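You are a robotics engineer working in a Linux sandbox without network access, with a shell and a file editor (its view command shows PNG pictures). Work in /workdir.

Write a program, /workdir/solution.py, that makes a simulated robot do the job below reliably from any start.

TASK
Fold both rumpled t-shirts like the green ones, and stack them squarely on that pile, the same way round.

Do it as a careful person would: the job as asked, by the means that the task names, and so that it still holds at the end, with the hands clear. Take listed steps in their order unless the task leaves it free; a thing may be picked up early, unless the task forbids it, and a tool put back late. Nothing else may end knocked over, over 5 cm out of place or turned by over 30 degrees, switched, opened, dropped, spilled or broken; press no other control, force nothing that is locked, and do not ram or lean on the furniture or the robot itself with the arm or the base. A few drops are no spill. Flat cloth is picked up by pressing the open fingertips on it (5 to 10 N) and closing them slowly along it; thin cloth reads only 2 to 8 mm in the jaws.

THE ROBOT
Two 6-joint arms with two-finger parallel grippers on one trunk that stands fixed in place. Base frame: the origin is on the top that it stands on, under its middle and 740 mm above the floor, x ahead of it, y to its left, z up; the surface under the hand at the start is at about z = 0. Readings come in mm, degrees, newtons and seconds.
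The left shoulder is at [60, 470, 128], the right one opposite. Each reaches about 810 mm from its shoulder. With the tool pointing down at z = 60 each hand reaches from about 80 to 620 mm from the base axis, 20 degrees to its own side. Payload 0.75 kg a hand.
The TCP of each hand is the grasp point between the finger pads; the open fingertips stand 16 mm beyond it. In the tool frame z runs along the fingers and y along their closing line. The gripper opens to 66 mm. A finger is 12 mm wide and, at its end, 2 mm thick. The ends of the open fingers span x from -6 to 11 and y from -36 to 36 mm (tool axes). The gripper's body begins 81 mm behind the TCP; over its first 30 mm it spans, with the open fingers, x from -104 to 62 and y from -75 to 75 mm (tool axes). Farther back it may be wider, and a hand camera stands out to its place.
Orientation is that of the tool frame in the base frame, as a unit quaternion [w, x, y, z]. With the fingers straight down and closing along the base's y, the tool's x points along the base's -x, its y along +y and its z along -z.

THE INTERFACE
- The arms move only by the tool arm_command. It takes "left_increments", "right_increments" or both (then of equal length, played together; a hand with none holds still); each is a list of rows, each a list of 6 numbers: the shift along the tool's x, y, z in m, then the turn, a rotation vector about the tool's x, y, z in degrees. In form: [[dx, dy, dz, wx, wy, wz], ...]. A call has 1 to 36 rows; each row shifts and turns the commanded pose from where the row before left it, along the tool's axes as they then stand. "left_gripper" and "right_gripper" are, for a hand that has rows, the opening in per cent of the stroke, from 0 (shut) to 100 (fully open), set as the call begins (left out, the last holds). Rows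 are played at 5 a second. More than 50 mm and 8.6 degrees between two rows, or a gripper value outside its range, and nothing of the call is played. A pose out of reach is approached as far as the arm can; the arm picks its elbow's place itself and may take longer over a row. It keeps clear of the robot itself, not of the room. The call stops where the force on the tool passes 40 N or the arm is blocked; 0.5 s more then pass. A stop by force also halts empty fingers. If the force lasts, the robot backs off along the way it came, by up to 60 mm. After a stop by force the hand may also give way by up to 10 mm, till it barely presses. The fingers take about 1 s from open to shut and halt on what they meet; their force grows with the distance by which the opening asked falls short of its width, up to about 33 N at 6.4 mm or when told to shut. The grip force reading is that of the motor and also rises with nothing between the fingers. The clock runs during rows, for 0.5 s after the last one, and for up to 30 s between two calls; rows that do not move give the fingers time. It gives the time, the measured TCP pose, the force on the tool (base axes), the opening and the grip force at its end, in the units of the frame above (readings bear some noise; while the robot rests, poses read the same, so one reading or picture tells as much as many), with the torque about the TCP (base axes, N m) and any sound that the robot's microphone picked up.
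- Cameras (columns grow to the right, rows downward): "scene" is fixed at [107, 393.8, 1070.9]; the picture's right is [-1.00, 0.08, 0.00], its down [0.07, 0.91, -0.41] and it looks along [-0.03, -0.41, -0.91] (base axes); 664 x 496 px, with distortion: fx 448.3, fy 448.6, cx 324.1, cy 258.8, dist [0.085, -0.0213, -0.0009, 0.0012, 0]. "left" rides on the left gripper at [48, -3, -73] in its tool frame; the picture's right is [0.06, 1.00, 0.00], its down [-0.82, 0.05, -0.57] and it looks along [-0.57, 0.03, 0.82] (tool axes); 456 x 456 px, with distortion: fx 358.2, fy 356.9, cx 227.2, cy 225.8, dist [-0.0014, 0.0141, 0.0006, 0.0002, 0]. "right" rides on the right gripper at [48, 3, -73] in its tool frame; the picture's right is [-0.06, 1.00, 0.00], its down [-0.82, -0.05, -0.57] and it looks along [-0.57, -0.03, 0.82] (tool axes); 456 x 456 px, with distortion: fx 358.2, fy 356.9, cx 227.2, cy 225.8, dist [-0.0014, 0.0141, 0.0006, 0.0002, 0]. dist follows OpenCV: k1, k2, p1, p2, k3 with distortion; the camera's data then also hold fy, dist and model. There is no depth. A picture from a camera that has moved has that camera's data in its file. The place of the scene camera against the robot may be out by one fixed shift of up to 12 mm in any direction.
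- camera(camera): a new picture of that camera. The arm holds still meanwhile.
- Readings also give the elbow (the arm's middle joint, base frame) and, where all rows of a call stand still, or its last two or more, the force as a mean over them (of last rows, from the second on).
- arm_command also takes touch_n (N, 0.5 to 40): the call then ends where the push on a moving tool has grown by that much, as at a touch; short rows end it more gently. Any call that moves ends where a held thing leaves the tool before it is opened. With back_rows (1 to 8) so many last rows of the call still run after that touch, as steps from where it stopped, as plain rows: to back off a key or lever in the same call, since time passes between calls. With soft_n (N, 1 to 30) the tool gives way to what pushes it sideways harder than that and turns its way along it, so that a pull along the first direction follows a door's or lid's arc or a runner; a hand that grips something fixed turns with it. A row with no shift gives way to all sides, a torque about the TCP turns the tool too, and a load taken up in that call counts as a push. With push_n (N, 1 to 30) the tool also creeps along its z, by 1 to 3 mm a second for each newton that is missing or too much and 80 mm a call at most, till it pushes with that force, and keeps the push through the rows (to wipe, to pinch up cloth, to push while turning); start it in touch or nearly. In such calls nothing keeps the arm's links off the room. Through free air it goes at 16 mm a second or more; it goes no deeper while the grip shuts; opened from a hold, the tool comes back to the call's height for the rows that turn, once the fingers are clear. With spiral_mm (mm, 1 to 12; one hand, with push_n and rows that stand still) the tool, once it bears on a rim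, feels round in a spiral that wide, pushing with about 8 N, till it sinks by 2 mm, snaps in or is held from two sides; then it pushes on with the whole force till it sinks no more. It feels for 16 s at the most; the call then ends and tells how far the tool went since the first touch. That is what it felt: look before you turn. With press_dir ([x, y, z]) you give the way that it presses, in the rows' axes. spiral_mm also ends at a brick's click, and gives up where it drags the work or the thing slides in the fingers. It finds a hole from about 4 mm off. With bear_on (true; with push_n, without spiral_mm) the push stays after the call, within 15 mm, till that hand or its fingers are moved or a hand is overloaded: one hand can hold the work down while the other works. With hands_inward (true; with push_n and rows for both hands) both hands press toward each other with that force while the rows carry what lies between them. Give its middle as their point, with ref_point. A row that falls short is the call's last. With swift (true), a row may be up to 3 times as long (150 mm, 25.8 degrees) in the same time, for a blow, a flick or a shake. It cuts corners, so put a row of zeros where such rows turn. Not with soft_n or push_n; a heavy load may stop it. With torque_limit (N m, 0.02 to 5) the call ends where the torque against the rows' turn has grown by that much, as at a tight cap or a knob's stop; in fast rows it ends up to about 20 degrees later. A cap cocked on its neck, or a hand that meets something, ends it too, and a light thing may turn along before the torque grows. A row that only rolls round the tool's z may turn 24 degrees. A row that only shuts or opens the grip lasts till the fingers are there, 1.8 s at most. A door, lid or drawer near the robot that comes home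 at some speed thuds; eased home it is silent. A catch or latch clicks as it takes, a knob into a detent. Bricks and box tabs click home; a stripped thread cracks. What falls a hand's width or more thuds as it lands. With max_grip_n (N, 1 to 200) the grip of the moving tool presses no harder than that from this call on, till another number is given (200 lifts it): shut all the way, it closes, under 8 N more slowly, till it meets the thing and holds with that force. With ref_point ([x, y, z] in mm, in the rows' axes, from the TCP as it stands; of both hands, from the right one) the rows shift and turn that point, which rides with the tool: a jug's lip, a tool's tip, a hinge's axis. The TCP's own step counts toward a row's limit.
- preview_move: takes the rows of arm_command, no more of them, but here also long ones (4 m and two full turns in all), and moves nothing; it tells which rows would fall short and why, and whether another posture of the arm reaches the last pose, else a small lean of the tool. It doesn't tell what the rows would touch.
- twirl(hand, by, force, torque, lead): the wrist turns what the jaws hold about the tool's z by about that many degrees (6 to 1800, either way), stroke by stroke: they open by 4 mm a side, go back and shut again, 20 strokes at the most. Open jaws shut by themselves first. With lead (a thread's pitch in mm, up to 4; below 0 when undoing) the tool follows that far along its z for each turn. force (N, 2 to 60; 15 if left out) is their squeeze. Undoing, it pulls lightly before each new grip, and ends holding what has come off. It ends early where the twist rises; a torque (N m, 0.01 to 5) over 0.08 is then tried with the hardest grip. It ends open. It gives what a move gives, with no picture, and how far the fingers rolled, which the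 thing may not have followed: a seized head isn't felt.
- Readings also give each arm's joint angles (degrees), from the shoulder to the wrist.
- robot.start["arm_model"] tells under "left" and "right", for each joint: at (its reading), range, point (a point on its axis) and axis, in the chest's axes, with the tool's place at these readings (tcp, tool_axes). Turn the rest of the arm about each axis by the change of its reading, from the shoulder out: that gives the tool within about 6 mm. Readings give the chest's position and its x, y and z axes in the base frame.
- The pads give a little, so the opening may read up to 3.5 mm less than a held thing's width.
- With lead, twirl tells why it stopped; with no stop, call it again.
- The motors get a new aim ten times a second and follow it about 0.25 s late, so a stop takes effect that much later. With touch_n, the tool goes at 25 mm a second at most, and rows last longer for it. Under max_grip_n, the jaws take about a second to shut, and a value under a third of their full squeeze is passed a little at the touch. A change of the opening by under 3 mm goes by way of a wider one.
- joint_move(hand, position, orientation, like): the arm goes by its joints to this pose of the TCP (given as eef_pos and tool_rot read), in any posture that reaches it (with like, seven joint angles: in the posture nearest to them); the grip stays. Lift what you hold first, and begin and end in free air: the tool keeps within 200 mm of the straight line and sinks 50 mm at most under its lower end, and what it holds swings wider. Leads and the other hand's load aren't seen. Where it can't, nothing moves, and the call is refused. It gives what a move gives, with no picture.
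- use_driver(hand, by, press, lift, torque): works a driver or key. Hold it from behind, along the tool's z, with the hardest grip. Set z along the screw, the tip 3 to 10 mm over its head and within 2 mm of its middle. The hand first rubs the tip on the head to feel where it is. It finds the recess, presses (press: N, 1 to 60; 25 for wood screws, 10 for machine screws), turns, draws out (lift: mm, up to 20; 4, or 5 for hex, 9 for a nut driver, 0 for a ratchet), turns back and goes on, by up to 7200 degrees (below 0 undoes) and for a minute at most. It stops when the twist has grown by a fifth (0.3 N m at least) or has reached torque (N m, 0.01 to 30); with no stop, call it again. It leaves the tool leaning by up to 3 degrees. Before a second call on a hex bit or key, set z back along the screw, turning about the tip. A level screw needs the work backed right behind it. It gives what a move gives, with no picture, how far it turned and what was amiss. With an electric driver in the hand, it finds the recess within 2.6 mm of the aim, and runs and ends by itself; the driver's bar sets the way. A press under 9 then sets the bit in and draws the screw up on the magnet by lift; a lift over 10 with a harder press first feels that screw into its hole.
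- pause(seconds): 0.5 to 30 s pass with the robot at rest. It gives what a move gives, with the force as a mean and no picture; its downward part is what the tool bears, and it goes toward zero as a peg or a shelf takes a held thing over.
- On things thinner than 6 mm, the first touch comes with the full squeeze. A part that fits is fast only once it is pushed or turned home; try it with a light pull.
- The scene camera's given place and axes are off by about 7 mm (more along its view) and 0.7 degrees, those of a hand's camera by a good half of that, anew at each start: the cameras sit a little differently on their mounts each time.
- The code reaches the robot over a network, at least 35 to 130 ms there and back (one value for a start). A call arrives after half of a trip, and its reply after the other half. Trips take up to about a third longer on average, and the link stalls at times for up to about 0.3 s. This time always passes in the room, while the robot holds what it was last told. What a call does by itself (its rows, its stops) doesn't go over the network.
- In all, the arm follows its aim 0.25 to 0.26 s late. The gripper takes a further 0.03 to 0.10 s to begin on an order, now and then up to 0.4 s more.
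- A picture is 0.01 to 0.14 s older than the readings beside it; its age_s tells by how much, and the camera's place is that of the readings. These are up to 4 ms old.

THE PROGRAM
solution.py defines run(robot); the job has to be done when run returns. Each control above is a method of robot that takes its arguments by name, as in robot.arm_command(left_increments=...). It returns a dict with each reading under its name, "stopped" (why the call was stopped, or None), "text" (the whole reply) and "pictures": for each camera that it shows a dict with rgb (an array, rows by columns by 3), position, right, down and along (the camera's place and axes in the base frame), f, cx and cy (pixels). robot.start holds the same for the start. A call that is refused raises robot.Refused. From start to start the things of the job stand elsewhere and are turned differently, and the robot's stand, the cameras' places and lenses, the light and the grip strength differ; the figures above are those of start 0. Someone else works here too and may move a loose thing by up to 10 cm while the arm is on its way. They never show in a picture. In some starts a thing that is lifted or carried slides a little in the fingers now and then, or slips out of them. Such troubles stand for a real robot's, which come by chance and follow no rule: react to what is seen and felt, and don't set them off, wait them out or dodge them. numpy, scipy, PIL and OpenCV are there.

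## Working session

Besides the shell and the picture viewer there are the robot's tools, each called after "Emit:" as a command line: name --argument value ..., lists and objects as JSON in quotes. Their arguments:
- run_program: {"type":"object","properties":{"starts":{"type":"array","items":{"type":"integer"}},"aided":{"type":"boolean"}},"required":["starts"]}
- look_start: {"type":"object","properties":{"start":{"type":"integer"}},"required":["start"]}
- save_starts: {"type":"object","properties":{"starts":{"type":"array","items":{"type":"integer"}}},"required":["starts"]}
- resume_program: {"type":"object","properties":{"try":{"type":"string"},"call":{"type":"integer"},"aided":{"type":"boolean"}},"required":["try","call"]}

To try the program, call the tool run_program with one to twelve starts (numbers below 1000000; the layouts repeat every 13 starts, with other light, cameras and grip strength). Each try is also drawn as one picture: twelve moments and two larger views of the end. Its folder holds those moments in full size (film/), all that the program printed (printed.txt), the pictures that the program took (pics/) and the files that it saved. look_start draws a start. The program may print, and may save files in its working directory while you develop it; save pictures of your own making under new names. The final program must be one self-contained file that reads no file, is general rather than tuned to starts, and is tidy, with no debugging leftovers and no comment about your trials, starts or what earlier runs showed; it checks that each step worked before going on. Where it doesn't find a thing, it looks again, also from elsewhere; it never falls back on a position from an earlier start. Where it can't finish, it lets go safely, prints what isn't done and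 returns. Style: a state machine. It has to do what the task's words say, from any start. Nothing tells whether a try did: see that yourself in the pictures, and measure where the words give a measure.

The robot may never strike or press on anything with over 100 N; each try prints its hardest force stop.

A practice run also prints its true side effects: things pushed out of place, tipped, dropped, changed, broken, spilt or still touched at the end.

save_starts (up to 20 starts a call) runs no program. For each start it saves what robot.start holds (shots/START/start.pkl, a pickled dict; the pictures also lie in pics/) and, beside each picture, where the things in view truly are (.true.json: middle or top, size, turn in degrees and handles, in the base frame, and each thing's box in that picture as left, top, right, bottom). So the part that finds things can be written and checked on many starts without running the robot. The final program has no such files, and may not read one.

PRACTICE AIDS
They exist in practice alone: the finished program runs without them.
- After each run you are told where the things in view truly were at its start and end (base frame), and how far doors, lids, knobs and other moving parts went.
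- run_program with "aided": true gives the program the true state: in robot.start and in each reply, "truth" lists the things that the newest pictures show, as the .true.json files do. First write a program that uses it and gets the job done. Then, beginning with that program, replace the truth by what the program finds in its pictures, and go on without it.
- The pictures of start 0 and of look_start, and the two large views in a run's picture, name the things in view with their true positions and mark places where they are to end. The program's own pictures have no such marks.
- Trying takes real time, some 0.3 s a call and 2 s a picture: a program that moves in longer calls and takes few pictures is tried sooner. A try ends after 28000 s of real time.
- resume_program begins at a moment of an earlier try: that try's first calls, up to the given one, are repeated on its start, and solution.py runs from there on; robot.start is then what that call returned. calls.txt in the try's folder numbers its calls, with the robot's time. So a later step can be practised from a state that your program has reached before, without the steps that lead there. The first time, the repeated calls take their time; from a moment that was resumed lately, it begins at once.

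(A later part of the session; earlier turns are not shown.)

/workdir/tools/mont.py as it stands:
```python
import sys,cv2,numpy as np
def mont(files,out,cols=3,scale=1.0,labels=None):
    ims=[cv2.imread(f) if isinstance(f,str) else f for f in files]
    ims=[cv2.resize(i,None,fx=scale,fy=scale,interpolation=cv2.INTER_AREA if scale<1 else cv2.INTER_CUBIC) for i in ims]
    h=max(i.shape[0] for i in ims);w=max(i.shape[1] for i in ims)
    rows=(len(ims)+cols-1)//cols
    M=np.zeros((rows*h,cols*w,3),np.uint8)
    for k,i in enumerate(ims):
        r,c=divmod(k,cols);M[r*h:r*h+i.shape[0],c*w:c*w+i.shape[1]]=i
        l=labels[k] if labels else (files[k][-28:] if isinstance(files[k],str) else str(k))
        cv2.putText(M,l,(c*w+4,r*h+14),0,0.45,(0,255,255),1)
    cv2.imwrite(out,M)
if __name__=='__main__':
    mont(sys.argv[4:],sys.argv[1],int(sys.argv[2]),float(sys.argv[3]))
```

View /workdir/pics/m1.png

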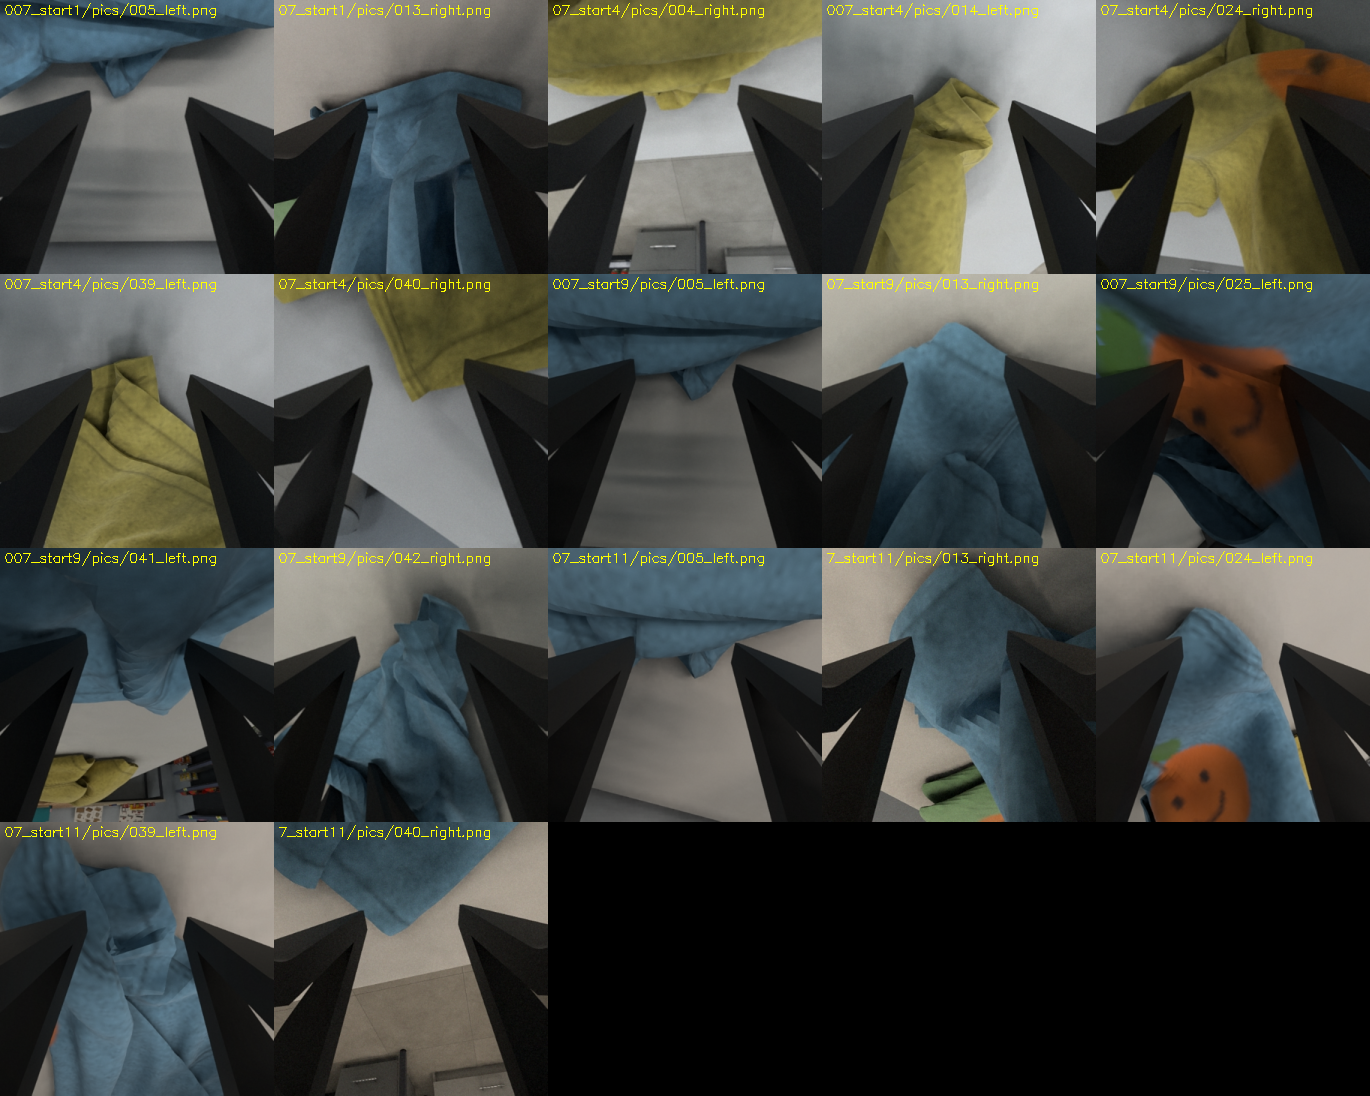

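```bash
cd /workdir && ls && cat src/a_head.py src/b_arms.py
```

```text
pics
runs
shots
solution.py
src
start0
tools
import numpy as np
import cv2
from scipy import ndimage, optimize
from scipy.spatial import cKDTree
from scipy.spatial.transform import Rotation

HANDS = ("left", "right")
OTHER = {"left": "right", "right": "left"}
SIDE = {"left": 1.0, "right": -1.0}


def unit(v):
    v = np.asarray(v, float)
    return v / max(np.linalg.norm(v), 1e-9)


def norm(v):
    return float(np.linalg.norm(v))


def heading(v):
    return float(np.degrees(np.arctan2(v[1], v[0])))


def towards(degrees):
    return np.array([np.cos(np.radians(degrees)), np.sin(np.radians(degrees))])


def wrap(degrees, period=360.0):
    return (degrees + period / 2) % period - period / 2


def across(v):
    """The vector turned a quarter turn to the left."""
    return np.array([-v[1], v[0]], float)


def turned(points, degrees):
    c, s = towards(degrees)
    return np.asarray(points, float) @ np.array([[c, s], [-s, c]])


# ---------------------------------------------------------------- the arms
# A pose is [x, y, z, yaw, lean, sway] in mm and degrees, and x, y, z is the
# point between the fingertips. Upright, the fingers point down, the hand camera
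# looks toward the heading yaw, and the jaws close across that heading. Lean
# tips the fingers away from the arm's shoulder, sway tips them to its left.

UPPER_ARM, FOREARM, HAND_LENGTH = 306.0, 300.0, 216.0
FINGERTIPS = np.array([2.0, 0.0, 16.0])
STROKE = 66.0


class Blocked(Exception):
    """A move did not get to its end."""


def pose(xy, z, yaw, lean=0.0, sway=0.0):
    return np.array([xy[0], xy[1], z, yaw, lean, sway], float)


def tipping(lean, sway, bearing):
    x, y = turned([lean, sway], bearing)
    return Rotation.from_rotvec([y, -x, 0.0], degrees=True).as_matrix()


class Arms:
    """Keeps the commanded poses and turns way points into rows."""

    def __init__(self, robot):
        self.robot = robot
        self.reading = robot.start
        chest = np.array(robot.start["chest position"])
        self.shoulder = {h: chest + robot.start["arm_model"][h]["point"][1] for h in HANDS}
        self.aim = {h: self.measured(h) for h in HANDS}
        self.sent = dict(self.aim)

    def axes(self, hand):
        w, x, y, z = self.reading[hand + "_tool_rot"]
        return Rotation.from_quat([x, y, z, w]).as_matrix()

    def tips(self, hand):
        return self.reading[hand + "_eef_pos"] + self.axes(hand) @ FINGERTIPS

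    def opening(self, hand):
        return self.reading[hand + "_opening"]

    def force(self, hand):
        return np.array(self.reading[hand + "_contact_force"], float)

    def bearing(self, hand, xy):
        return heading(np.asarray(xy[:2]) - self.shoulder[hand][:2])

    def radius(self, hand, xy):
        return norm(np.asarray(xy[:2]) - self.shoulder[hand][:2])

    def tool_axes(self, hand, p):
        spin = Rotation.from_euler("z", p[3], degrees=True).as_matrix()
        return tipping(p[4], p[5], self.bearing(hand, p)) @ spin @ np.diag([-1.0, 1.0, -1.0])

    def measured(self, hand):
        tips, axes = self.tips(hand), self.axes(hand)
        bearing = self.bearing(hand, tips)
        lean, sway = turned(unit(axes[:2, 2]), -bearing) * np.degrees(np.arccos(np.clip(-axes[2, 2], -1, 1)))
        yaw = heading(-(tipping(lean, sway, bearing).T @ axes)[:, 0])
        by_joints = bearing + SIDE[hand] * self.reading[hand + "_joint angles"][6]
        return pose(tips, tips[2], by_joints + wrap(yaw - by_joints), lean, sway)

    def strain(self, hand, p, leans):
        """How far (mm or degrees) the pose, with each of these leans, is beyond what the arm does with ease."""
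        tilt = np.radians(turned(np.c_[leans, np.full(len(leans), p[5])], self.bearing(hand, p)))
        angle = np.linalg.norm(tilt, axis=1)
        fingers = np.c_[tilt * np.sinc(angle / np.pi)[:, None], -np.cos(angle)]
        wrist = p[:3] - HAND_LENGTH * fingers - self.shoulder[hand]
        span = np.linalg.norm(wrist, axis=1)
        radius = np.linalg.norm(wrist[:, :2], axis=1)
        out = wrist[:, :2] / radius[:, None]
        bend = np.arccos(np.clip((UPPER_ARM ** 2 + span ** 2 - FOREARM ** 2) / (2 * UPPER_ARM * span), -1, 1))
        pitch = np.arctan2(radius, wrist[:, 2]) - bend
        elbow = UPPER_ARM * np.c_[out * np.sin(pitch)[:, None], np.cos(pitch)]
        wrist_bend = np.degrees(np.arccos(np.clip(((wrist - elbow) * fingers).sum(1) / FOREARM, -1, 1)))
        # The back of the upper arm stays over the table, since walls may stand beyond it.
        behind = np.maximum(25 - 300 * np.sin(pitch - 0.197), 0)
        beside = behind * np.abs(out[:, 1]) + 55 * np.abs(out[:, 0])
        ahead = wrist[:, :2] @ towards(self.bearing(hand, p))
        return np.max([span - 580, 150 - ahead, wrist_bend - 118, behind - 200, beside - 105, 0 * span], axis=0)

    def within_reach(self, hand, p):
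        """The pose, with its lean changed as little as it takes for the arm to get there."""
        leans = p[4] + np.arange(-120.0, 120.5, 0.5)
        leans = leans[(leans > -50) & (leans < 115)]
        best = np.argmin(self.strain(hand, p, leans) * 100 + np.abs(leans - p[4]))
        return np.r_[p[:4], leans[best], p[5]]

    def between(self, hand, a, b, share, swing):
        p = a + (b - a) * share
        if swing:
            radius = self.radius(hand, a) * (1 - share) + self.radius(hand, b) * share
            bearing = self.bearing(hand, a) * (1 - share) + self.bearing(hand, b) * share
            p[:2] = self.shoulder[hand][:2] + radius * towards(bearing)
        return self.within_reach(hand, p)

    def plan(self, ways, speed, swing):
        """Poses, one a row, that take the hands through their way points in step."""
        rows = {h: [] for h in ways}
        start = dict(self.aim)
        shares = np.linspace(0, 1, 13)
        for ends in zip(*ways.values()):
            ends = dict(zip(ways, ends))
            cost = np.full(len(shares) - 1, 1e-6)
            for h in ways:
                steps = np.diff([self.between(h, start[h], ends[h], s, swing) for s in shares], axis=0)
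                cost = np.max([cost, np.linalg.norm(steps[:, :3], axis=1) / (speed / 5),
                               np.linalg.norm(steps[:, 3:], axis=1) / max(7.5, speed / 32)], axis=0)
            total = np.r_[0, np.cumsum(cost)]
            count = max(1, int(np.ceil(total[-1] - 0.02)))
            for share in np.interp(np.linspace(0, total[-1], count + 1)[1:], total, shares):
                for h in ways:
                    rows[h].append(self.between(h, start[h], ends[h], share, swing))
            start.update(ends)
        return rows

    def increments(self, rows, most_shift, most_turn):
        """Rows for arm_command; a step that is too long for one row is split."""
        out = {h: [] for h in rows}
        last = dict(self.sent)
        for poses in zip(*rows.values()):
            steps = {}
            for h, p in zip(rows, poses):
                old, new = self.tool_axes(h, last[h]), self.tool_axes(h, p)
                steps[h] = (old, p[:3] - last[h][:3] - (new - old) @ FINGERTIPS,
                            Rotation.from_matrix(old.T @ new).as_rotvec(degrees=True))
                last[h] = p
            parts = 1 + int(max(max(norm(s) / most_shift, norm(t) / most_turn) for _, s, t in steps.values()))
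            for h, (axes, shift, turn) in steps.items():
                for _ in range(parts):
                    out[h].append(np.r_[axes.T @ shift / 1000 / parts, turn / parts].tolist())
                    axes = axes @ Rotation.from_rotvec(turn / parts, degrees=True).as_matrix()
        return out

    def move(self, ways, speed=230.0, swing=False, jaws=None, wait=0, **options):
        """Takes each hand through its way point or list of them; jaws gives openings in mm.

        Tells whether a touch that was asked for ended the move, and raises Blocked if anything else did.
        """
        ways = {h: np.atleast_2d(w).astype(float) for h, w in ways.items()}
        poses = self.plan(ways, speed, swing)
        scale = 3 if options.get("swift") else 1
        rows = self.increments(poses, 49.8 * scale, 8.55 * scale)
        before = dict(self.sent)
        for h in ways:
            rows[h] += [[0.0] * 6] * wait
            self.aim[h], self.sent[h] = ways[h][-1], poses[h][-1]
            if jaws and h in jaws:
                options[h + "_gripper"] = float(np.clip(100 * jaws[h] / STROKE, 0, 100))
        for first in range(0, len(next(iter(rows.values()))), 36):
            part = {h + "_increments": r[first:first + 36] for h, r in rows.items()}
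            self.reading = self.robot.arm_command(**part, **options)
            why = self.reading["stopped"]
            if why and "as was asked" in why:
                for h in ways:
                    self.aim[h] = self.sent[h] = self.nearest_on_way(h, [before[h]] + poses[h])
                return True
            if why or "out of reach" in self.reading["text"]:
                for h in ways:
                    self.aim[h] = self.sent[h] = self.measured(h)
                raise Blocked(why or "a pose was out of reach")
        return False

    def nearest_on_way(self, hand, way):
        dense = np.concatenate([np.linspace(a, b, 30) for a, b in zip(way, way[1:])])
        return dense[np.argmin(np.linalg.norm(dense[:, :3] - self.tips(hand), axis=1))]

    def stay(self, hands, **options):
        return self.move({h: self.aim[h] for h in hands}, **options)

    def shifted(self, hand, xy=(0.0, 0.0), z=0.0):
        return self.aim[hand] + [xy[0], xy[1], z, 0, 0, 0]

    def at_height(self, hand, z):
        return self.shifted(hand, z=z - self.aim[hand][2])

    def easy_yaw(self, hand, xy, yaw):
        """Of a yaw and its opposite, the one that twists the wrist less."""
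        bearing = self.bearing(hand, xy)
        return bearing + wrap(yaw - bearing, 180.0)
```

```bash
cd /workdir && cat src/c_vision.py src/dbg.py
```

```text
# ---------------------------------------------------------------- the cameras
# Pictures are laid onto a map of the table: rows run along x, columns along y.

CELL = 2.0
MAP_CORNER = np.array([-260.0, -720.0])
MAP_XY = MAP_CORNER + CELL * np.moveaxis(np.mgrid[:440, :670], 0, -1)
PRINT_HUE, PILE_HUE = -55.0, -128.0


def cell_of(xy):
    return np.clip(np.round((np.asarray(xy) - MAP_CORNER) / CELL).astype(int), 0, np.array(MAP_XY.shape[:2]) - 1)


def read_map(values, xy):
    cells = cell_of(xy)
    return values[cells[..., 0], cells[..., 1]]


def disc(radius):
    size = 2 * int(round(radius / CELL)) + 1
    return cv2.getStructuringElement(cv2.MORPH_ELLIPSE, (size, size))


def morph(mask, operation, radius):
    return cv2.morphologyEx(mask.astype(np.uint8), operation, disc(radius)) > 0


def area(mask):
    return float(mask.sum()) * CELL ** 2


def blobs(mask, least_area):
    """The connected parts of a map, largest first."""
    _, labels, stats, _ = cv2.connectedComponentsWithStats(mask.astype(np.uint8))
    order = 1 + np.argsort(-stats[1:, cv2.CC_STAT_AREA])
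    return [labels == k for k in order if stats[k, cv2.CC_STAT_AREA] * CELL ** 2 >= least_area]


def outline(mask):
    contours, _ = cv2.findContours(mask.astype(np.uint8), cv2.RETR_EXTERNAL, cv2.CHAIN_APPROX_NONE)
    return MAP_CORNER + CELL * max(contours, key=cv2.contourArea)[:, 0, ::-1]


class View:
    """A picture, with its colours told against the grey of the table."""

    def __init__(self, picture, shift=0.0):
        self.picture = picture
        self.position = np.array(picture["position"], float) + shift
        self.axes = np.array([picture["right"], picture["down"], picture["along"]], float)
        self.focal = np.array([picture["f"], picture.get("fy", picture["f"])])
        self.centre = np.array([picture["cx"], picture["cy"]])
        self.rgb = cv2.GaussianBlur(np.asarray(picture["rgb"], np.float32), (0, 0), 0.7)
        logs = np.log(self.rgb + 4)
        self.chroma = logs[..., [0, 2]] - logs[..., [1]]
        self.light = self.rgb.max(axis=2)
        plain = (np.linalg.norm(self.chroma, axis=2) < 0.22) & (self.light > 60)
        if plain.sum() > 500:
            plain &= self.light >= np.percentile(self.light[plain], 60)
            self.chroma -= np.median(self.chroma[plain], axis=0)
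            self.light /= np.median(self.light[plain])
        else:
            self.light /= np.percentile(self.light, 95)

    def pixels(self, points):
        x, y, z = np.moveaxis((points - self.position) @ self.axes.T, -1, 0)
        x, y = x / np.maximum(z, 1e-3), y / np.maximum(z, 1e-3)
        k1, k2, p1, p2, k3 = self.picture.get("dist", np.zeros(5))
        x, y = np.clip(x, -1.3, 1.3), np.clip(y, -1.1, 1.1)
        r2 = x * x + y * y
        gain = 1 + r2 * (k1 + r2 * (k2 + r2 * k3))
        bent = np.stack([x * gain + 2 * p1 * x * y + p2 * (r2 + 2 * x * x),
                         y * gain + 2 * p2 * x * y + p1 * (r2 + 2 * y * y)], axis=-1)
        return bent * self.focal + self.centre

    def mapped(self, image, z):
        uv = self.pixels(np.dstack([MAP_XY, np.full(MAP_XY.shape[:2], z)])).astype(np.float32)
        return cv2.remap(np.asarray(image, np.float32), uv[..., 0], uv[..., 1], cv2.INTER_LINEAR)

    def coloured(self, hue, least, spread=22.0):
        along, aside = self.chroma @ towards(hue), np.abs(self.chroma @ towards(hue + 90))
        return (along > least) & (aside < along * np.tan(np.radians(spread))) & (self.light > 0.17)

    def sight(self, colour, z):
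        """Maps, at the height z, of the cloth of this colour, of its print, and of what is surely not that cloth."""
        orange = self.coloured(PRINT_HUE, 0.55, 12.0)
        cloth = self.coloured(heading(colour), 0.45 * norm(colour))
        free = ~cloth & (self.light > 0.4)
        cloth, orange, free = np.moveaxis(self.mapped(np.dstack([cloth, orange, free]), z) > 0.5, -1, 0)
        parts = blobs(morph(cloth, cv2.MORPH_OPEN, 2), 300)
        cloth = np.any(parts, axis=0) if parts else np.zeros_like(cloth)
        near = morph(cloth, cv2.MORPH_DILATE, 6)
        printed = np.zeros_like(cloth)
        for spot in blobs(orange, 40):
            if (spot & near).any():
                printed |= spot
        cloth |= morph(cloth | printed, cv2.MORPH_CLOSE, 14) & morph(printed, cv2.MORPH_DILATE, 30)
        return Sight(ndimage.binary_fill_holes(cloth), printed, free)


class Sight:
    """Where a shirt shows on the map of the table."""

    def __init__(self, cloth, printed, free):
        self.cloth, self.printed, self.free = cloth, printed, free & ~cloth
        self.signed = self.cloth.astype(np.float32) - self.free


def mount_error(arms, hand, picture):
    """Where the hand's camera truly sits against its given place (tool axes), from the open fingertips that it sees."""
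    view, axes = View(picture), arms.axes(hand)
    half = arms.opening(hand) / 2 + 0.2
    corners = arms.tips(hand) + np.array([[6.0, -half, 0.0], [6.0, half, 0.0]]) @ axes.T
    seen = []
    for (u, v), inward in zip(view.pixels(corners).astype(int) - 45, (1, -1)):
        window = view.light[v:v + 91, u:u + 91]
        dark, bright = np.percentile(window, [5, 70])
        rows, columns = np.nonzero(blobs(window < dark + 0.3 * (bright - dark), 0)[0])
        best = np.argmax(0.6 * inward * columns - rows)
        seen.append([u + columns[best], v + rows[best]])

    def misfit(error):
        return np.r_[(view.pixels(corners - axes @ error) - seen).ravel() / 2.0, error / 3.0]

    return optimize.least_squares(misfit, np.zeros(3)).x


def match(near, far, spot, guess, leeway):
    """The shift that takes the sight from afar onto the one from near by, round a spot of the near one.

    Also gives the share of that neighbourhood in which the two then agree.
    """
    size, slack = 40, 30
    row, column = (np.asarray(spot) - MAP_CORNER) / CELL
    centre = (np.asarray(spot) - guess - MAP_CORNER) / CELL
    wide = cv2.getRectSubPix(far.signed, (2 * (size + slack) + 1,) * 2, (float(centre[1]), float(centre[0])))
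    steps = CELL * np.moveaxis(np.mgrid[-slack:slack + 1, -slack:slack + 1], 0, -1)
    weight = np.exp(-0.5 * ((CELL * np.mgrid[-size:size + 1, -size:size + 1]) ** 2).sum(0) / 40.0 ** 2)
    results = []
    for turn in (-6.0, -3.0, 0.0, 3.0, 6.0):
        warp = cv2.getRotationMatrix2D((float(column), float(row)), turn, 1.0)
        warp[:, 2] += [size - column, size - row]
        patch = (cv2.warpAffine(near.signed, warp, weight.shape) * weight).astype(np.float32)
        agree = cv2.matchTemplate(wide, patch, cv2.TM_CCORR) / max(np.abs(patch).sum(), 1.0)
        score = agree - 0.01 * (steps ** 2).sum(-1) / leeway ** 2 - 0.0002 * turn ** 2
        best = np.unravel_index(np.argmax(score), score.shape)
        results.append((score[best], guess - steps[best], (1 + agree[best]) / 2))
    return max(results, key=lambda r: r[0])[1:]


class Eyes:
    """Takes pictures, and learns how far each arm's readings lie from the scene camera's map."""

    def __init__(self, robot, arms):
        self.robot, self.arms = robot, arms
        self.mount = {h: mount_error(arms, h, robot.start["pictures"][h]) for h in HANDS}
        self.offsets = []

    def view(self, camera):
        picture = self.robot.camera(camera=camera)["pictures"][camera]
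        return View(picture, self.arms.axes(camera) @ self.mount[camera] if camera in HANDS else 0.0)

    def offset(self, hand, xy):
        """What to add to a place on the map to get this arm there, and how unsure that is."""
        def likeness(a, b):
            near = np.exp(-0.5 * norm(a[1] - b[1]) ** 2 / 500.0 ** 2)
            return near * (15.0 ** 2 + (a[0] == b[0]) * 10.0 ** 2)

        query = (hand, np.asarray(xy[:2], float))
        if not self.offsets:
            return np.zeros(2), np.sqrt(likeness(query, query))
        among = np.array([[likeness(a, b) for b in self.offsets] for a in self.offsets])
        toward = np.array([likeness(query, a) for a in self.offsets])
        weights = np.linalg.solve(among + np.diag([a[3] ** 2 for a in self.offsets]), toward)
        return weights @ [a[2] for a in self.offsets], np.sqrt(likeness(query, query) - weights @ toward)

    def for_arm(self, hand, xy):
        return np.asarray(xy[:2], float) + self.offset(hand, xy)[0]

    def for_map(self, hand, xy):
        return np.asarray(xy[:2], float) - self.offset(hand, xy)[0]

    def learn(self, hand, xy, offset, doubt):
        self.offsets.append((hand, np.array(xy[:2], float), np.array(offset, float), doubt))


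def find_colours(view):
    """The colours of the rumpled shirts: large, strongly coloured patches that are not the green pile."""
    strong = (np.linalg.norm(view.chroma, axis=2) > 0.3) & (view.light > 0.4)
    strong &= ~view.coloured(PILE_HUE, 0.1) & ~view.coloured(PRINT_HUE, 0.1, 14.0)
    chroma = view.mapped(view.chroma, 20.0)
    patches = blobs(morph(view.mapped(strong, 20.0) > 0.5, cv2.MORPH_OPEN, 8), 3000)
    colours = []
    for patch in patches:
        colour = np.median(chroma[patch], axis=0)
        if all(abs(wrap(heading(colour) - heading(c))) > 25 for c in colours):
            colours.append(colour)
    return colours


def corners_of(sight, size=30.0):
    """Tips of the outline that point into free table: (place, inward direction, share of cloth round it)."""
    if not sight.cloth.any():
        return []
    kernel = disc(size).astype(np.float32) / disc(size).sum()
    line = outline(sight.cloth)
    share = 1 - read_map(cv2.filter2D(sight.free.astype(np.float32), -1, kernel), line)
    share = ndimage.gaussian_filter1d(share, 1.5, mode="wrap")
    points = MAP_XY[sight.cloth]
    found = []
    for k in np.nonzero((share == ndimage.minimum_filter1d(share, 21, mode="wrap")) & (share < 0.45))[0]:
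        round_it = points[np.linalg.norm(points - line[k], axis=1) < 1.3 * size]
        found.append((line[k], unit(round_it.mean(axis=0) - line[k]), float(share[k])))
    return found


import os, time, pickle, json
START = int(os.getcwd().split('start')[-1].split('_')[0]) if 'start' in os.getcwd() else -1
_T0 = time.time()
def log(*a):
    with open('log.txt', 'a') as f:
        print(f'[{time.time()-_T0:5.0f}]', *[np.round(x, 1).tolist() if isinstance(x, np.ndarray) else (round(float(x), 2) if isinstance(x, (float, np.floating)) else x) for x in a], file=f)
class Spy:
    def __init__(s, r):
        s._r = r; s.start = r.start; s.Refused = r.Refused; s.n = 0; s.truth = r.start.get('truth'); s.last = r.start
        os.makedirs('rec', exist_ok=True)
        pickle.dump(r.start, open('rec/000_start.pkl', 'wb'))
    def th(s, name):
        for t in s.truth or []:
            if t['name'].startswith(name): return t
    def __getattr__(s, name):
        def f(**kw):
            r = getattr(s._r, name)(**kw); s.n += 1; s.last = {**s.last, **r}
            if r.get('truth'): s.truth = r['truth']
            if name == 'camera':
                pickle.dump(s.last, open(f"rec/{s.n:03d}_{kw['camera']}.pkl", 'wb'))
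                log(f"   #{s.n} pic {kw['camera']}")
            else:
                o = {k: v for k, v in kw.items() if 'incr' not in k}
                for h in HANDS:
                    if h + '_increments' in kw:
                        log(f"   #{s.n} t={r['clock']:.1f} {h[0]} n={len(kw[h+'_increments'])} p={r[h+'_eef_pos']} F={r[h+'_contact_force']} o={r[h+'_opening']} ff={r[h+'_finger_force']}", ' '.join(f'{k}={v if not isinstance(v,float) else round(v)}' for k, v in o.items()), ('STOP ' + r['stopped'][:110]) if r['stopped'] else '')
                ex = [l for l in r['text'].split('\n') if not l.startswith(('left_', 'right_', 'chest', 'clock', 'left joints', 'right joints', 'stopped'))]
                if ex: log('      text:', ' | '.join(ex)[:300])
            return r
        return f
def guard(f):
    def g(robot):
        import traceback
        try: f(robot)
        except Exception: log('CRASH', traceback.format_exc()); print('CRASH', traceback.format_exc()[-200:])
    return g
```

```bash
cd /workdir && cat src/e4.py tools/mk.sh tools/mock.py tools/tv.py tools/geo.py
```

```text
class X:
    def __init__(s,robot):
        s.robot=robot;s.A=Arms(robot);s.E=Eyes(robot,s.A)
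    def rest(s,h): return pose((380,SIDE[h]*470),230,0)
    def park(s,hands=HANDS):
        A=s.A;A.move({h:[A.at_height(h,max(130,A.aim[h][2])),s.rest(h)] for h in hands},swing=True,jaws={h:66 for h in hands})
    def look(s,z=4): return s.E.view('scene').sight(s.colour,z)
    def pinch(s,grips,sight,gap=44,hover=35,push=6):
        A,E=s.A,s.E
        w={h:pose(E.for_arm(h,p) if sight else p,hover,A.easy_yaw(h,p,y)) for h,(p,y) in grips.items()}
        A.move({h:[A.at_height(h,max(110,A.aim[h][2])),w[h]+[0,0,110-hover,0,0,0],w[h]] for h in w},swing=True,jaws={h:gap for h in w})
        for h,(p,y) in grips.items():
            near=E.view(h).sight(s.colour,4);off=0
            if sight:
                g,u=E.offset(h,p);off,ag=match(near,sight,A.tips(h)[:2],g,u+6);E.learn(h,p,off,5)
                log('match',h,p,g,off,ag)
            w[h]=A.shifted(h,p+off-A.tips(h)[:2],14-A.tips(h)[2])
        A.move({h:[np.r_[w[h][:2],hover-5,w[h][3:]],w[h]] for h in w})
        A.stay(w,wait=3,push_n=push)
        A.stay(w,jaws={h:0 for h in w},push_n=push)
        for h in w:
            d=A.axes(h)[:,2];d=d*(d@(A.tips(h)-A.sent[h][:3])+1.5);A.sent[h]=A.sent[h]+[*d,0,0,0];A.aim[h]=A.aim[h]+[*d,0,0,0]
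            log('pinched',h,A.tips(h),A.opening(h))
    def trail(s,h,jaws=None):
        A=s.A;o=OTHER[h];y0=-50-SIDE[h]*60;a=(290,y0);b=(270,y0+SIDE[h]*250)
        rel=A.aim[h][3]-A.bearing(h,A.aim[h])
        wait=pose((380,SIDE[o]*400),230,-SIDE[o]*30)
        A.move({h:[A.at_height(h,max(A.aim[h][2]+100,150)),pose(a,530,A.bearing(h,a)+rel,70),pose(b,290,A.bearing(h,b)+rel,40)],o:[A.aim[o],wait,wait]},swing=True,jaws=jaws)
        log('err',A.measured(h)-A.sent[h])
        sg=s.look();log(s.robot.th(s.name))
        c=corners_of(sg);log([(a.tolist(),round(k,2)) for a,b_,k in c])
        p,d,k=max(c,key=lambda c:norm(c[0]-b) if SIDE[h]*(c[0][1]-b[1])<-60 else 0)
        s.pinch({o:(p+d*14,heading(d))},sg)
        return np.hypot(290,norm(p-b))
    def both(s,c,ang,D,z,yaws,lean=20):
        return {h:pose(np.array(c)+SIDE[h]*D/2*towards(ang+90),z,yaws[h],lean) for h in HANDS}
def seq(*ws): return {h:[w[h] for w in ws] for h in ws[0]}
def run(robot):
    robot=Spy(robot);s=X(robot);A,E=s.A,s.E;log(E.mount)
    s.name,h=('blue','left') if START%2 else ('yellow','right');o=OTHER[h]
    A.move({'left':s.rest('left'),'right':pose((380,-560),300,0)},swing=True)
    v=E.view('scene');cs=find_colours(v);log(cs)
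    s.colour=max(cs,key=lambda c:c[1]*SIDE[h]);sg=v.sight(s.colour,6)
    c=[c for c in corners_of(sg) if A.radius(h,c[0])>230 and abs(c[0][1])<540 and norm(c[0])>170];log([(a.tolist(),round(k,2)) for a,b,k in c])
    p,d,k=min(c,key=lambda c:c[2])
    s.pinch({h:(p+d*12,heading(d))},sg,hover=55)
    s.trail(h)
    A.move({o:A.at_height(o,130),h:A.shifted(h,(0,SIDE[h]*60),-150)})
    D=s.trail(o,{h:66})
    yaws={k:A.aim[k][3] for k in HANDS}
    A.move(s.both((350,-110),0,D,330,yaws));log('D',D)
    t=A.move(s.both((350,-110),0,D+180,330,yaws),touch_n=7,speed=25)
    D=norm(A.tips('left')-A.tips('right'));log('stretched',t,D);D-=15
    E.view('scene');log(robot.th(s.name))
    A.move(seq(s.both((560,-110),0,D,300,yaws),s.both((540,-110),0,D,100,yaws),s.both((210,-90),0,D,25,yaws,0)))
    A.stay(HANDS,jaws={k:50 for k in HANDS});s.park();s.look();t=robot.th(s.name);log(t)
    ks=np.array(t['own_corners'])[:,:2];ks=ks[:2] if START%4<2 else ks[2:];ks=ks[np.argsort(-ks[:,1])]
    g={}
    for k,q in zip(HANDS,ks):
        d=unit(np.array(t['centre'][:2])-q);g[k]=(q+d*18,heading(d))
    s.pinch(g,None);D=norm(ks[0]-ks[1])-36
    yaws={'left':-90,'right':90};D=230 if START%4<2 else 370
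    A.move(seq({k:A.at_height(k,120) for k in HANDS},s.both((350,-110),0,D,420,yaws)))
    t=A.move(s.both((350,-110),0,D+120,420,yaws),touch_n=7,speed=25)
    D=norm(A.tips('left')-A.tips('right'));log('stretched',t,D);D-=12
    E.view('scene');log(robot.th(s.name))
    A.move(seq(s.both((540,-60),0,D,350,yaws),s.both((530,-60),0,D,120,yaws),s.both((170,-90),0,D,25,yaws,0)))
    A.stay(HANDS,jaws={k:50 for k in HANDS});s.park();s.look();t=robot.th(s.name);log(t)
cd /workdir; cat src/a_head.py src/b_arms.py src/c_vision.py src/dbg.py "$@" > solution.py; echo 'run=guard(run)' >> solution.py
import sys,os,pickle,runpy,json,numpy as np
from scipy.spatial.transform import Rotation as R
st=int(sys.argv[1]) if len(sys.argv)>1 else 12
class Robot:
    class Refused(Exception): pass
    def __init__(s):
        s.start=pickle.load(open(f'/workdir/shots/{st}/start.pkl','rb'))
        s.start['truth']=json.load(open(f'/workdir/shots/{st}/pics/000_scene.true.json'))['things']
        s.s=dict(s.start);s.rel={}
        for h in('left','right'):
            p,M=s.pose(h);c=s.start['pictures'][h]
            s.rel[h]={k:M.T@(c[k]-(p if k=='position' else 0)) for k in('position','right','down','along')}
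    def pose(s,h):
        q=s.s[h+'_tool_rot'];return np.array(s.s[h+'_eef_pos']),R.from_quat([*q[1:],q[0]]).as_matrix()
    def arm_command(s,**k):
        json.dumps(k);s.s=dict(s.s);m=3 if k.get('swift') else 1
        ls={len(k[a]) for a in k if 'incr' in a};assert len(ls)==1 and 1<=max(ls)<=36
        s.s['stopped']=None
        for h in('left','right'):
            if h+'_increments' not in k: continue
            p,M=s.pose(h)
            for r in k[h+'_increments']:
                assert np.linalg.norm(r[:3])<=.05*m and np.linalg.norm(r[3:])<=8.6*m
                p=p+M@r[:3]*1000;M=M@R.from_rotvec(r[3:],degrees=True).as_matrix()
                if 'touch_n' in k and p[2]<17: s.s['stopped']='the force on the tool changed by as much as was asked';break
            q=R.from_matrix(M).as_quat();s.s[h+'_eef_pos']=p.round(1).tolist();s.s[h+'_tool_rot']=[q[3],*q[:3]]
            if h+'_gripper' in k: s.s[h+'_opening']=max(3,k[h+'_gripper']*.66)
        s.s['clock']+=max(ls)*.2+.6
        return {**s.s,'pictures':{}}
    def pause(s,seconds):
        s.s['clock']+=seconds;return s.s
    def camera(s,camera):
        c=dict(s.start['pictures'][camera])
        if camera!='scene':
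            p,M=s.pose(camera)
            for k,v in s.rel[camera].items(): c[k]=M@v+(p if k=='position' else 0)
        return {'pictures':{camera:c},'truth':s.start['truth'],'text':'','stopped':None}
d=f'/tmp/mock_start{st}';os.system(f'rm -rf {d}');os.makedirs(d);os.chdir(d)
r=Robot();runpy.run_path('/workdir/solution.py')['run'](r);print('mock ok, clock',round(r.s['clock']))
import sys,glob;sys.path.insert(0,'/workdir/tools')
from geo import *
from mont import mont
def tv(f,res=1.6,x0=0,x1=540,y0=-420,y1=250,z=4,truth=True):
    d=pickle.load(open(f,'rb'));cam=f.split('_')[-1][:-4];p=d['pictures'][cam]
    im=topview(p,z,x0,x1,y0,y1,res)
    for t in (d.get('truth') or []) if truth else []:
        if 'own_corners' in t:
            for k,(q,c) in enumerate(zip(t['own_corners']+[t['neck']],[(0,0,255),(0,0,255),(255,0,255),(255,0,255),(0,255,0)])):
                cv2.circle(im,(int((y1-q[1])/res),int((x1-q[0])/res)),3,c,-1)
    return im
if __name__=='__main__':
    run,idx=sys.argv[1],[int(i) for i in sys.argv[2].split(',')];ims=[];lab=[]
    kw=eval('dict('+(sys.argv[3] if len(sys.argv)>3 else '')+')');cols=kw.pop('cols',4);only=kw.pop('only',None)
    for d in sorted(glob.glob(f'/workdir/runs/{run}_*'),key=lambda d:int(d.split('start')[-1])):
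        if only and int(d.split('start')[-1]) not in only: continue
        fs=sorted(glob.glob(d+'/rec/*scene.pkl'))
        for i in idx:
            if -len(fs)<=i<len(fs): ims.append(tv(fs[i],**kw));lab.append('     '+d.split('_')[-1]+' '+fs[i][-13:-10])
    mont(ims,'/workdir/pics/m1.png',cols,1,lab)
import numpy as np, cv2, json, pickle
def loadpic(path):
    p=json.load(open(path.replace('.png','.json')))
    p={k:(np.array(v) if isinstance(v,list) else v) for k,v in p.items()}
    p['rgb']=cv2.imread(path)[:,:,::-1].copy()
    return p
def project(p,P):
    P=np.asarray(P,float); d=P-p['position']
    x=d@p['right'];y=d@p['down'];z=d@p['along']
    z=np.where(z<1,1,z)
    x=x/z;y=y/z
    k1,k2,p1,p2,k3=p.get('dist',np.zeros(5))
    r2=np.minimum(x*x+y*y,2.0);s=1+k1*r2+k2*r2**2+k3*r2**3
    xd=x*s+2*p1*x*y+p2*(r2+2*x*x);yd=y*s+p1*(r2+2*y*y)+2*p2*x*y
    return np.stack([p['f']*xd+p['cx'],p.get('fy',p['f'])*yd+p['cy']],-1)
def topview(p,z=0,x0=-300,x1=550,y0=-800,y1=650,res=1.0,grid=True):
    xs=np.arange(x1,x0,-res);ys=np.arange(y1,y0,-res)
    X,Y=np.meshgrid(xs,ys,indexing='ij')
    uv=project(p,np.stack([X,Y,np.full_like(X,z)],-1)).astype(np.float32)
    im=cv2.remap(p['rgb'],uv[...,0],uv[...,1],cv2.INTER_CUBIC)[:,:,::-1].copy()
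    if grid:
        for x in range(int(np.ceil(x0/100))*100,int(x1),100):
            for y in range(int(np.ceil(y0/100))*100,int(y1),100):
                cv2.drawMarker(im,(int((y1-y)/res),int((x1-x)/res)),(255,255,255),cv2.MARKER_CROSS,5,1)
            cv2.putText(im,str(x),(2,int((x1-x)/res)),0,0.35,(0,255,255),1)
        for y in range(int(np.ceil(y0/100))*100,int(y1),100):
            cv2.putText(im,str(y),(int((y1-y)/res)-10,im.shape[0]-4),0,0.35,(0,255,255),1)
    return im
```

View /workdir/start0/pics/000_scene.png

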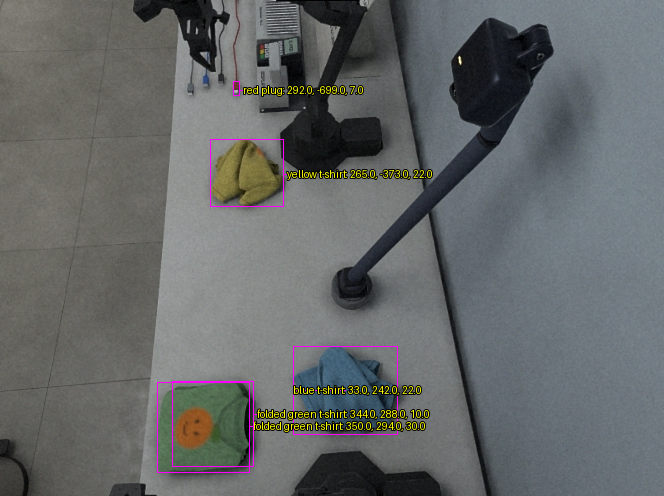

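```bash
cd /workdir && python3 tools/tv.py 007 4 "cols=4,res=1.5" && cp pics/m1.png pics/m2.png && python3 tools/tv.py 007 6 "cols=4,res=1.5" && cat shots/0/pics/000_scene.true.json | head -120; ls runs
```

```text
{"time_s": 0.0, "things": [{"name": "yellow t-shirt", "centre": [265.0, -373.0, 22.0], "corners": [[346.0, -427.0, 10.0], [272.0, -267.0, 14.0], [164.0, -334.0, 12.0], [263.0, -480.0, 14.0]], "top_z": 60.0, "own_corners": [[300.0, -359.0, 6.0], [317.0, -372.0, 2.0], [253.0, -318.0, 3.0], [328.0, -432.0, 1.0]], "lies_open": 0.25, "neck": [220.0, -383.0, 4.0], "box": [210, 139, 283, 206]}, {"name": "blue t-shirt", "centre": [33.0, 242.0, 22.0], "corners": [[154.0, 205.0, 2.0], [93.0, 323.0, 7.0], [-55.0, 313.0, 13.0], [-40.0, 180.0, 4.0]], "top_z": 60.0, "own_corners": [[116.0, 265.0, 2.0], [22.0, 325.0, 1.0], [-33.0, 300.0, 1.0], [145.0, 197.0, 1.0]], "lies_open": 0.25, "neck": [-28.0, 232.0, 2.0], "box": [293, 346, 397, 434]}, {"name": "folded green t-shirt", "centre": [350.0, 294.0, 30.0], "size": [180.0, 199.0, 20.0], "yaw": 91.0, "tilt": 0, "foot_top_z": [20.0, 41.0], "box": [157, 382, 249, 472]}, {"name": "folded green t-shirt", "centre": [344.0, 288.0, 10.0], "size": [180.0, 199.0, 20.0], "yaw": 89.0, "tilt": 0, "foot_top_z": [-2.0, 22.0], "box": [172, 381, 253, 466]}, {"name": "red plug", "centre": [292.0, -699.0, 7.0], "size": [16.0, 14.0, 53.0], "yaw": 0.0, "tilt": 90, "foot_top_z": [0.0, 14.0], "box": [233, 81, 239, 95]}]}002_start1
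003_start12
004_start11
004_start12
004_start5
004_start6
004_start7
004_start8
005_start1
005_start11
005_start12
005_start8
006_start1
006_start11
006_start12
006_start8
007_start1
007_start10
007_start11
007_start12
007_start2
007_start3
007_start4
007_start5
007_start6
007_start7
007_start8
007_start9
```

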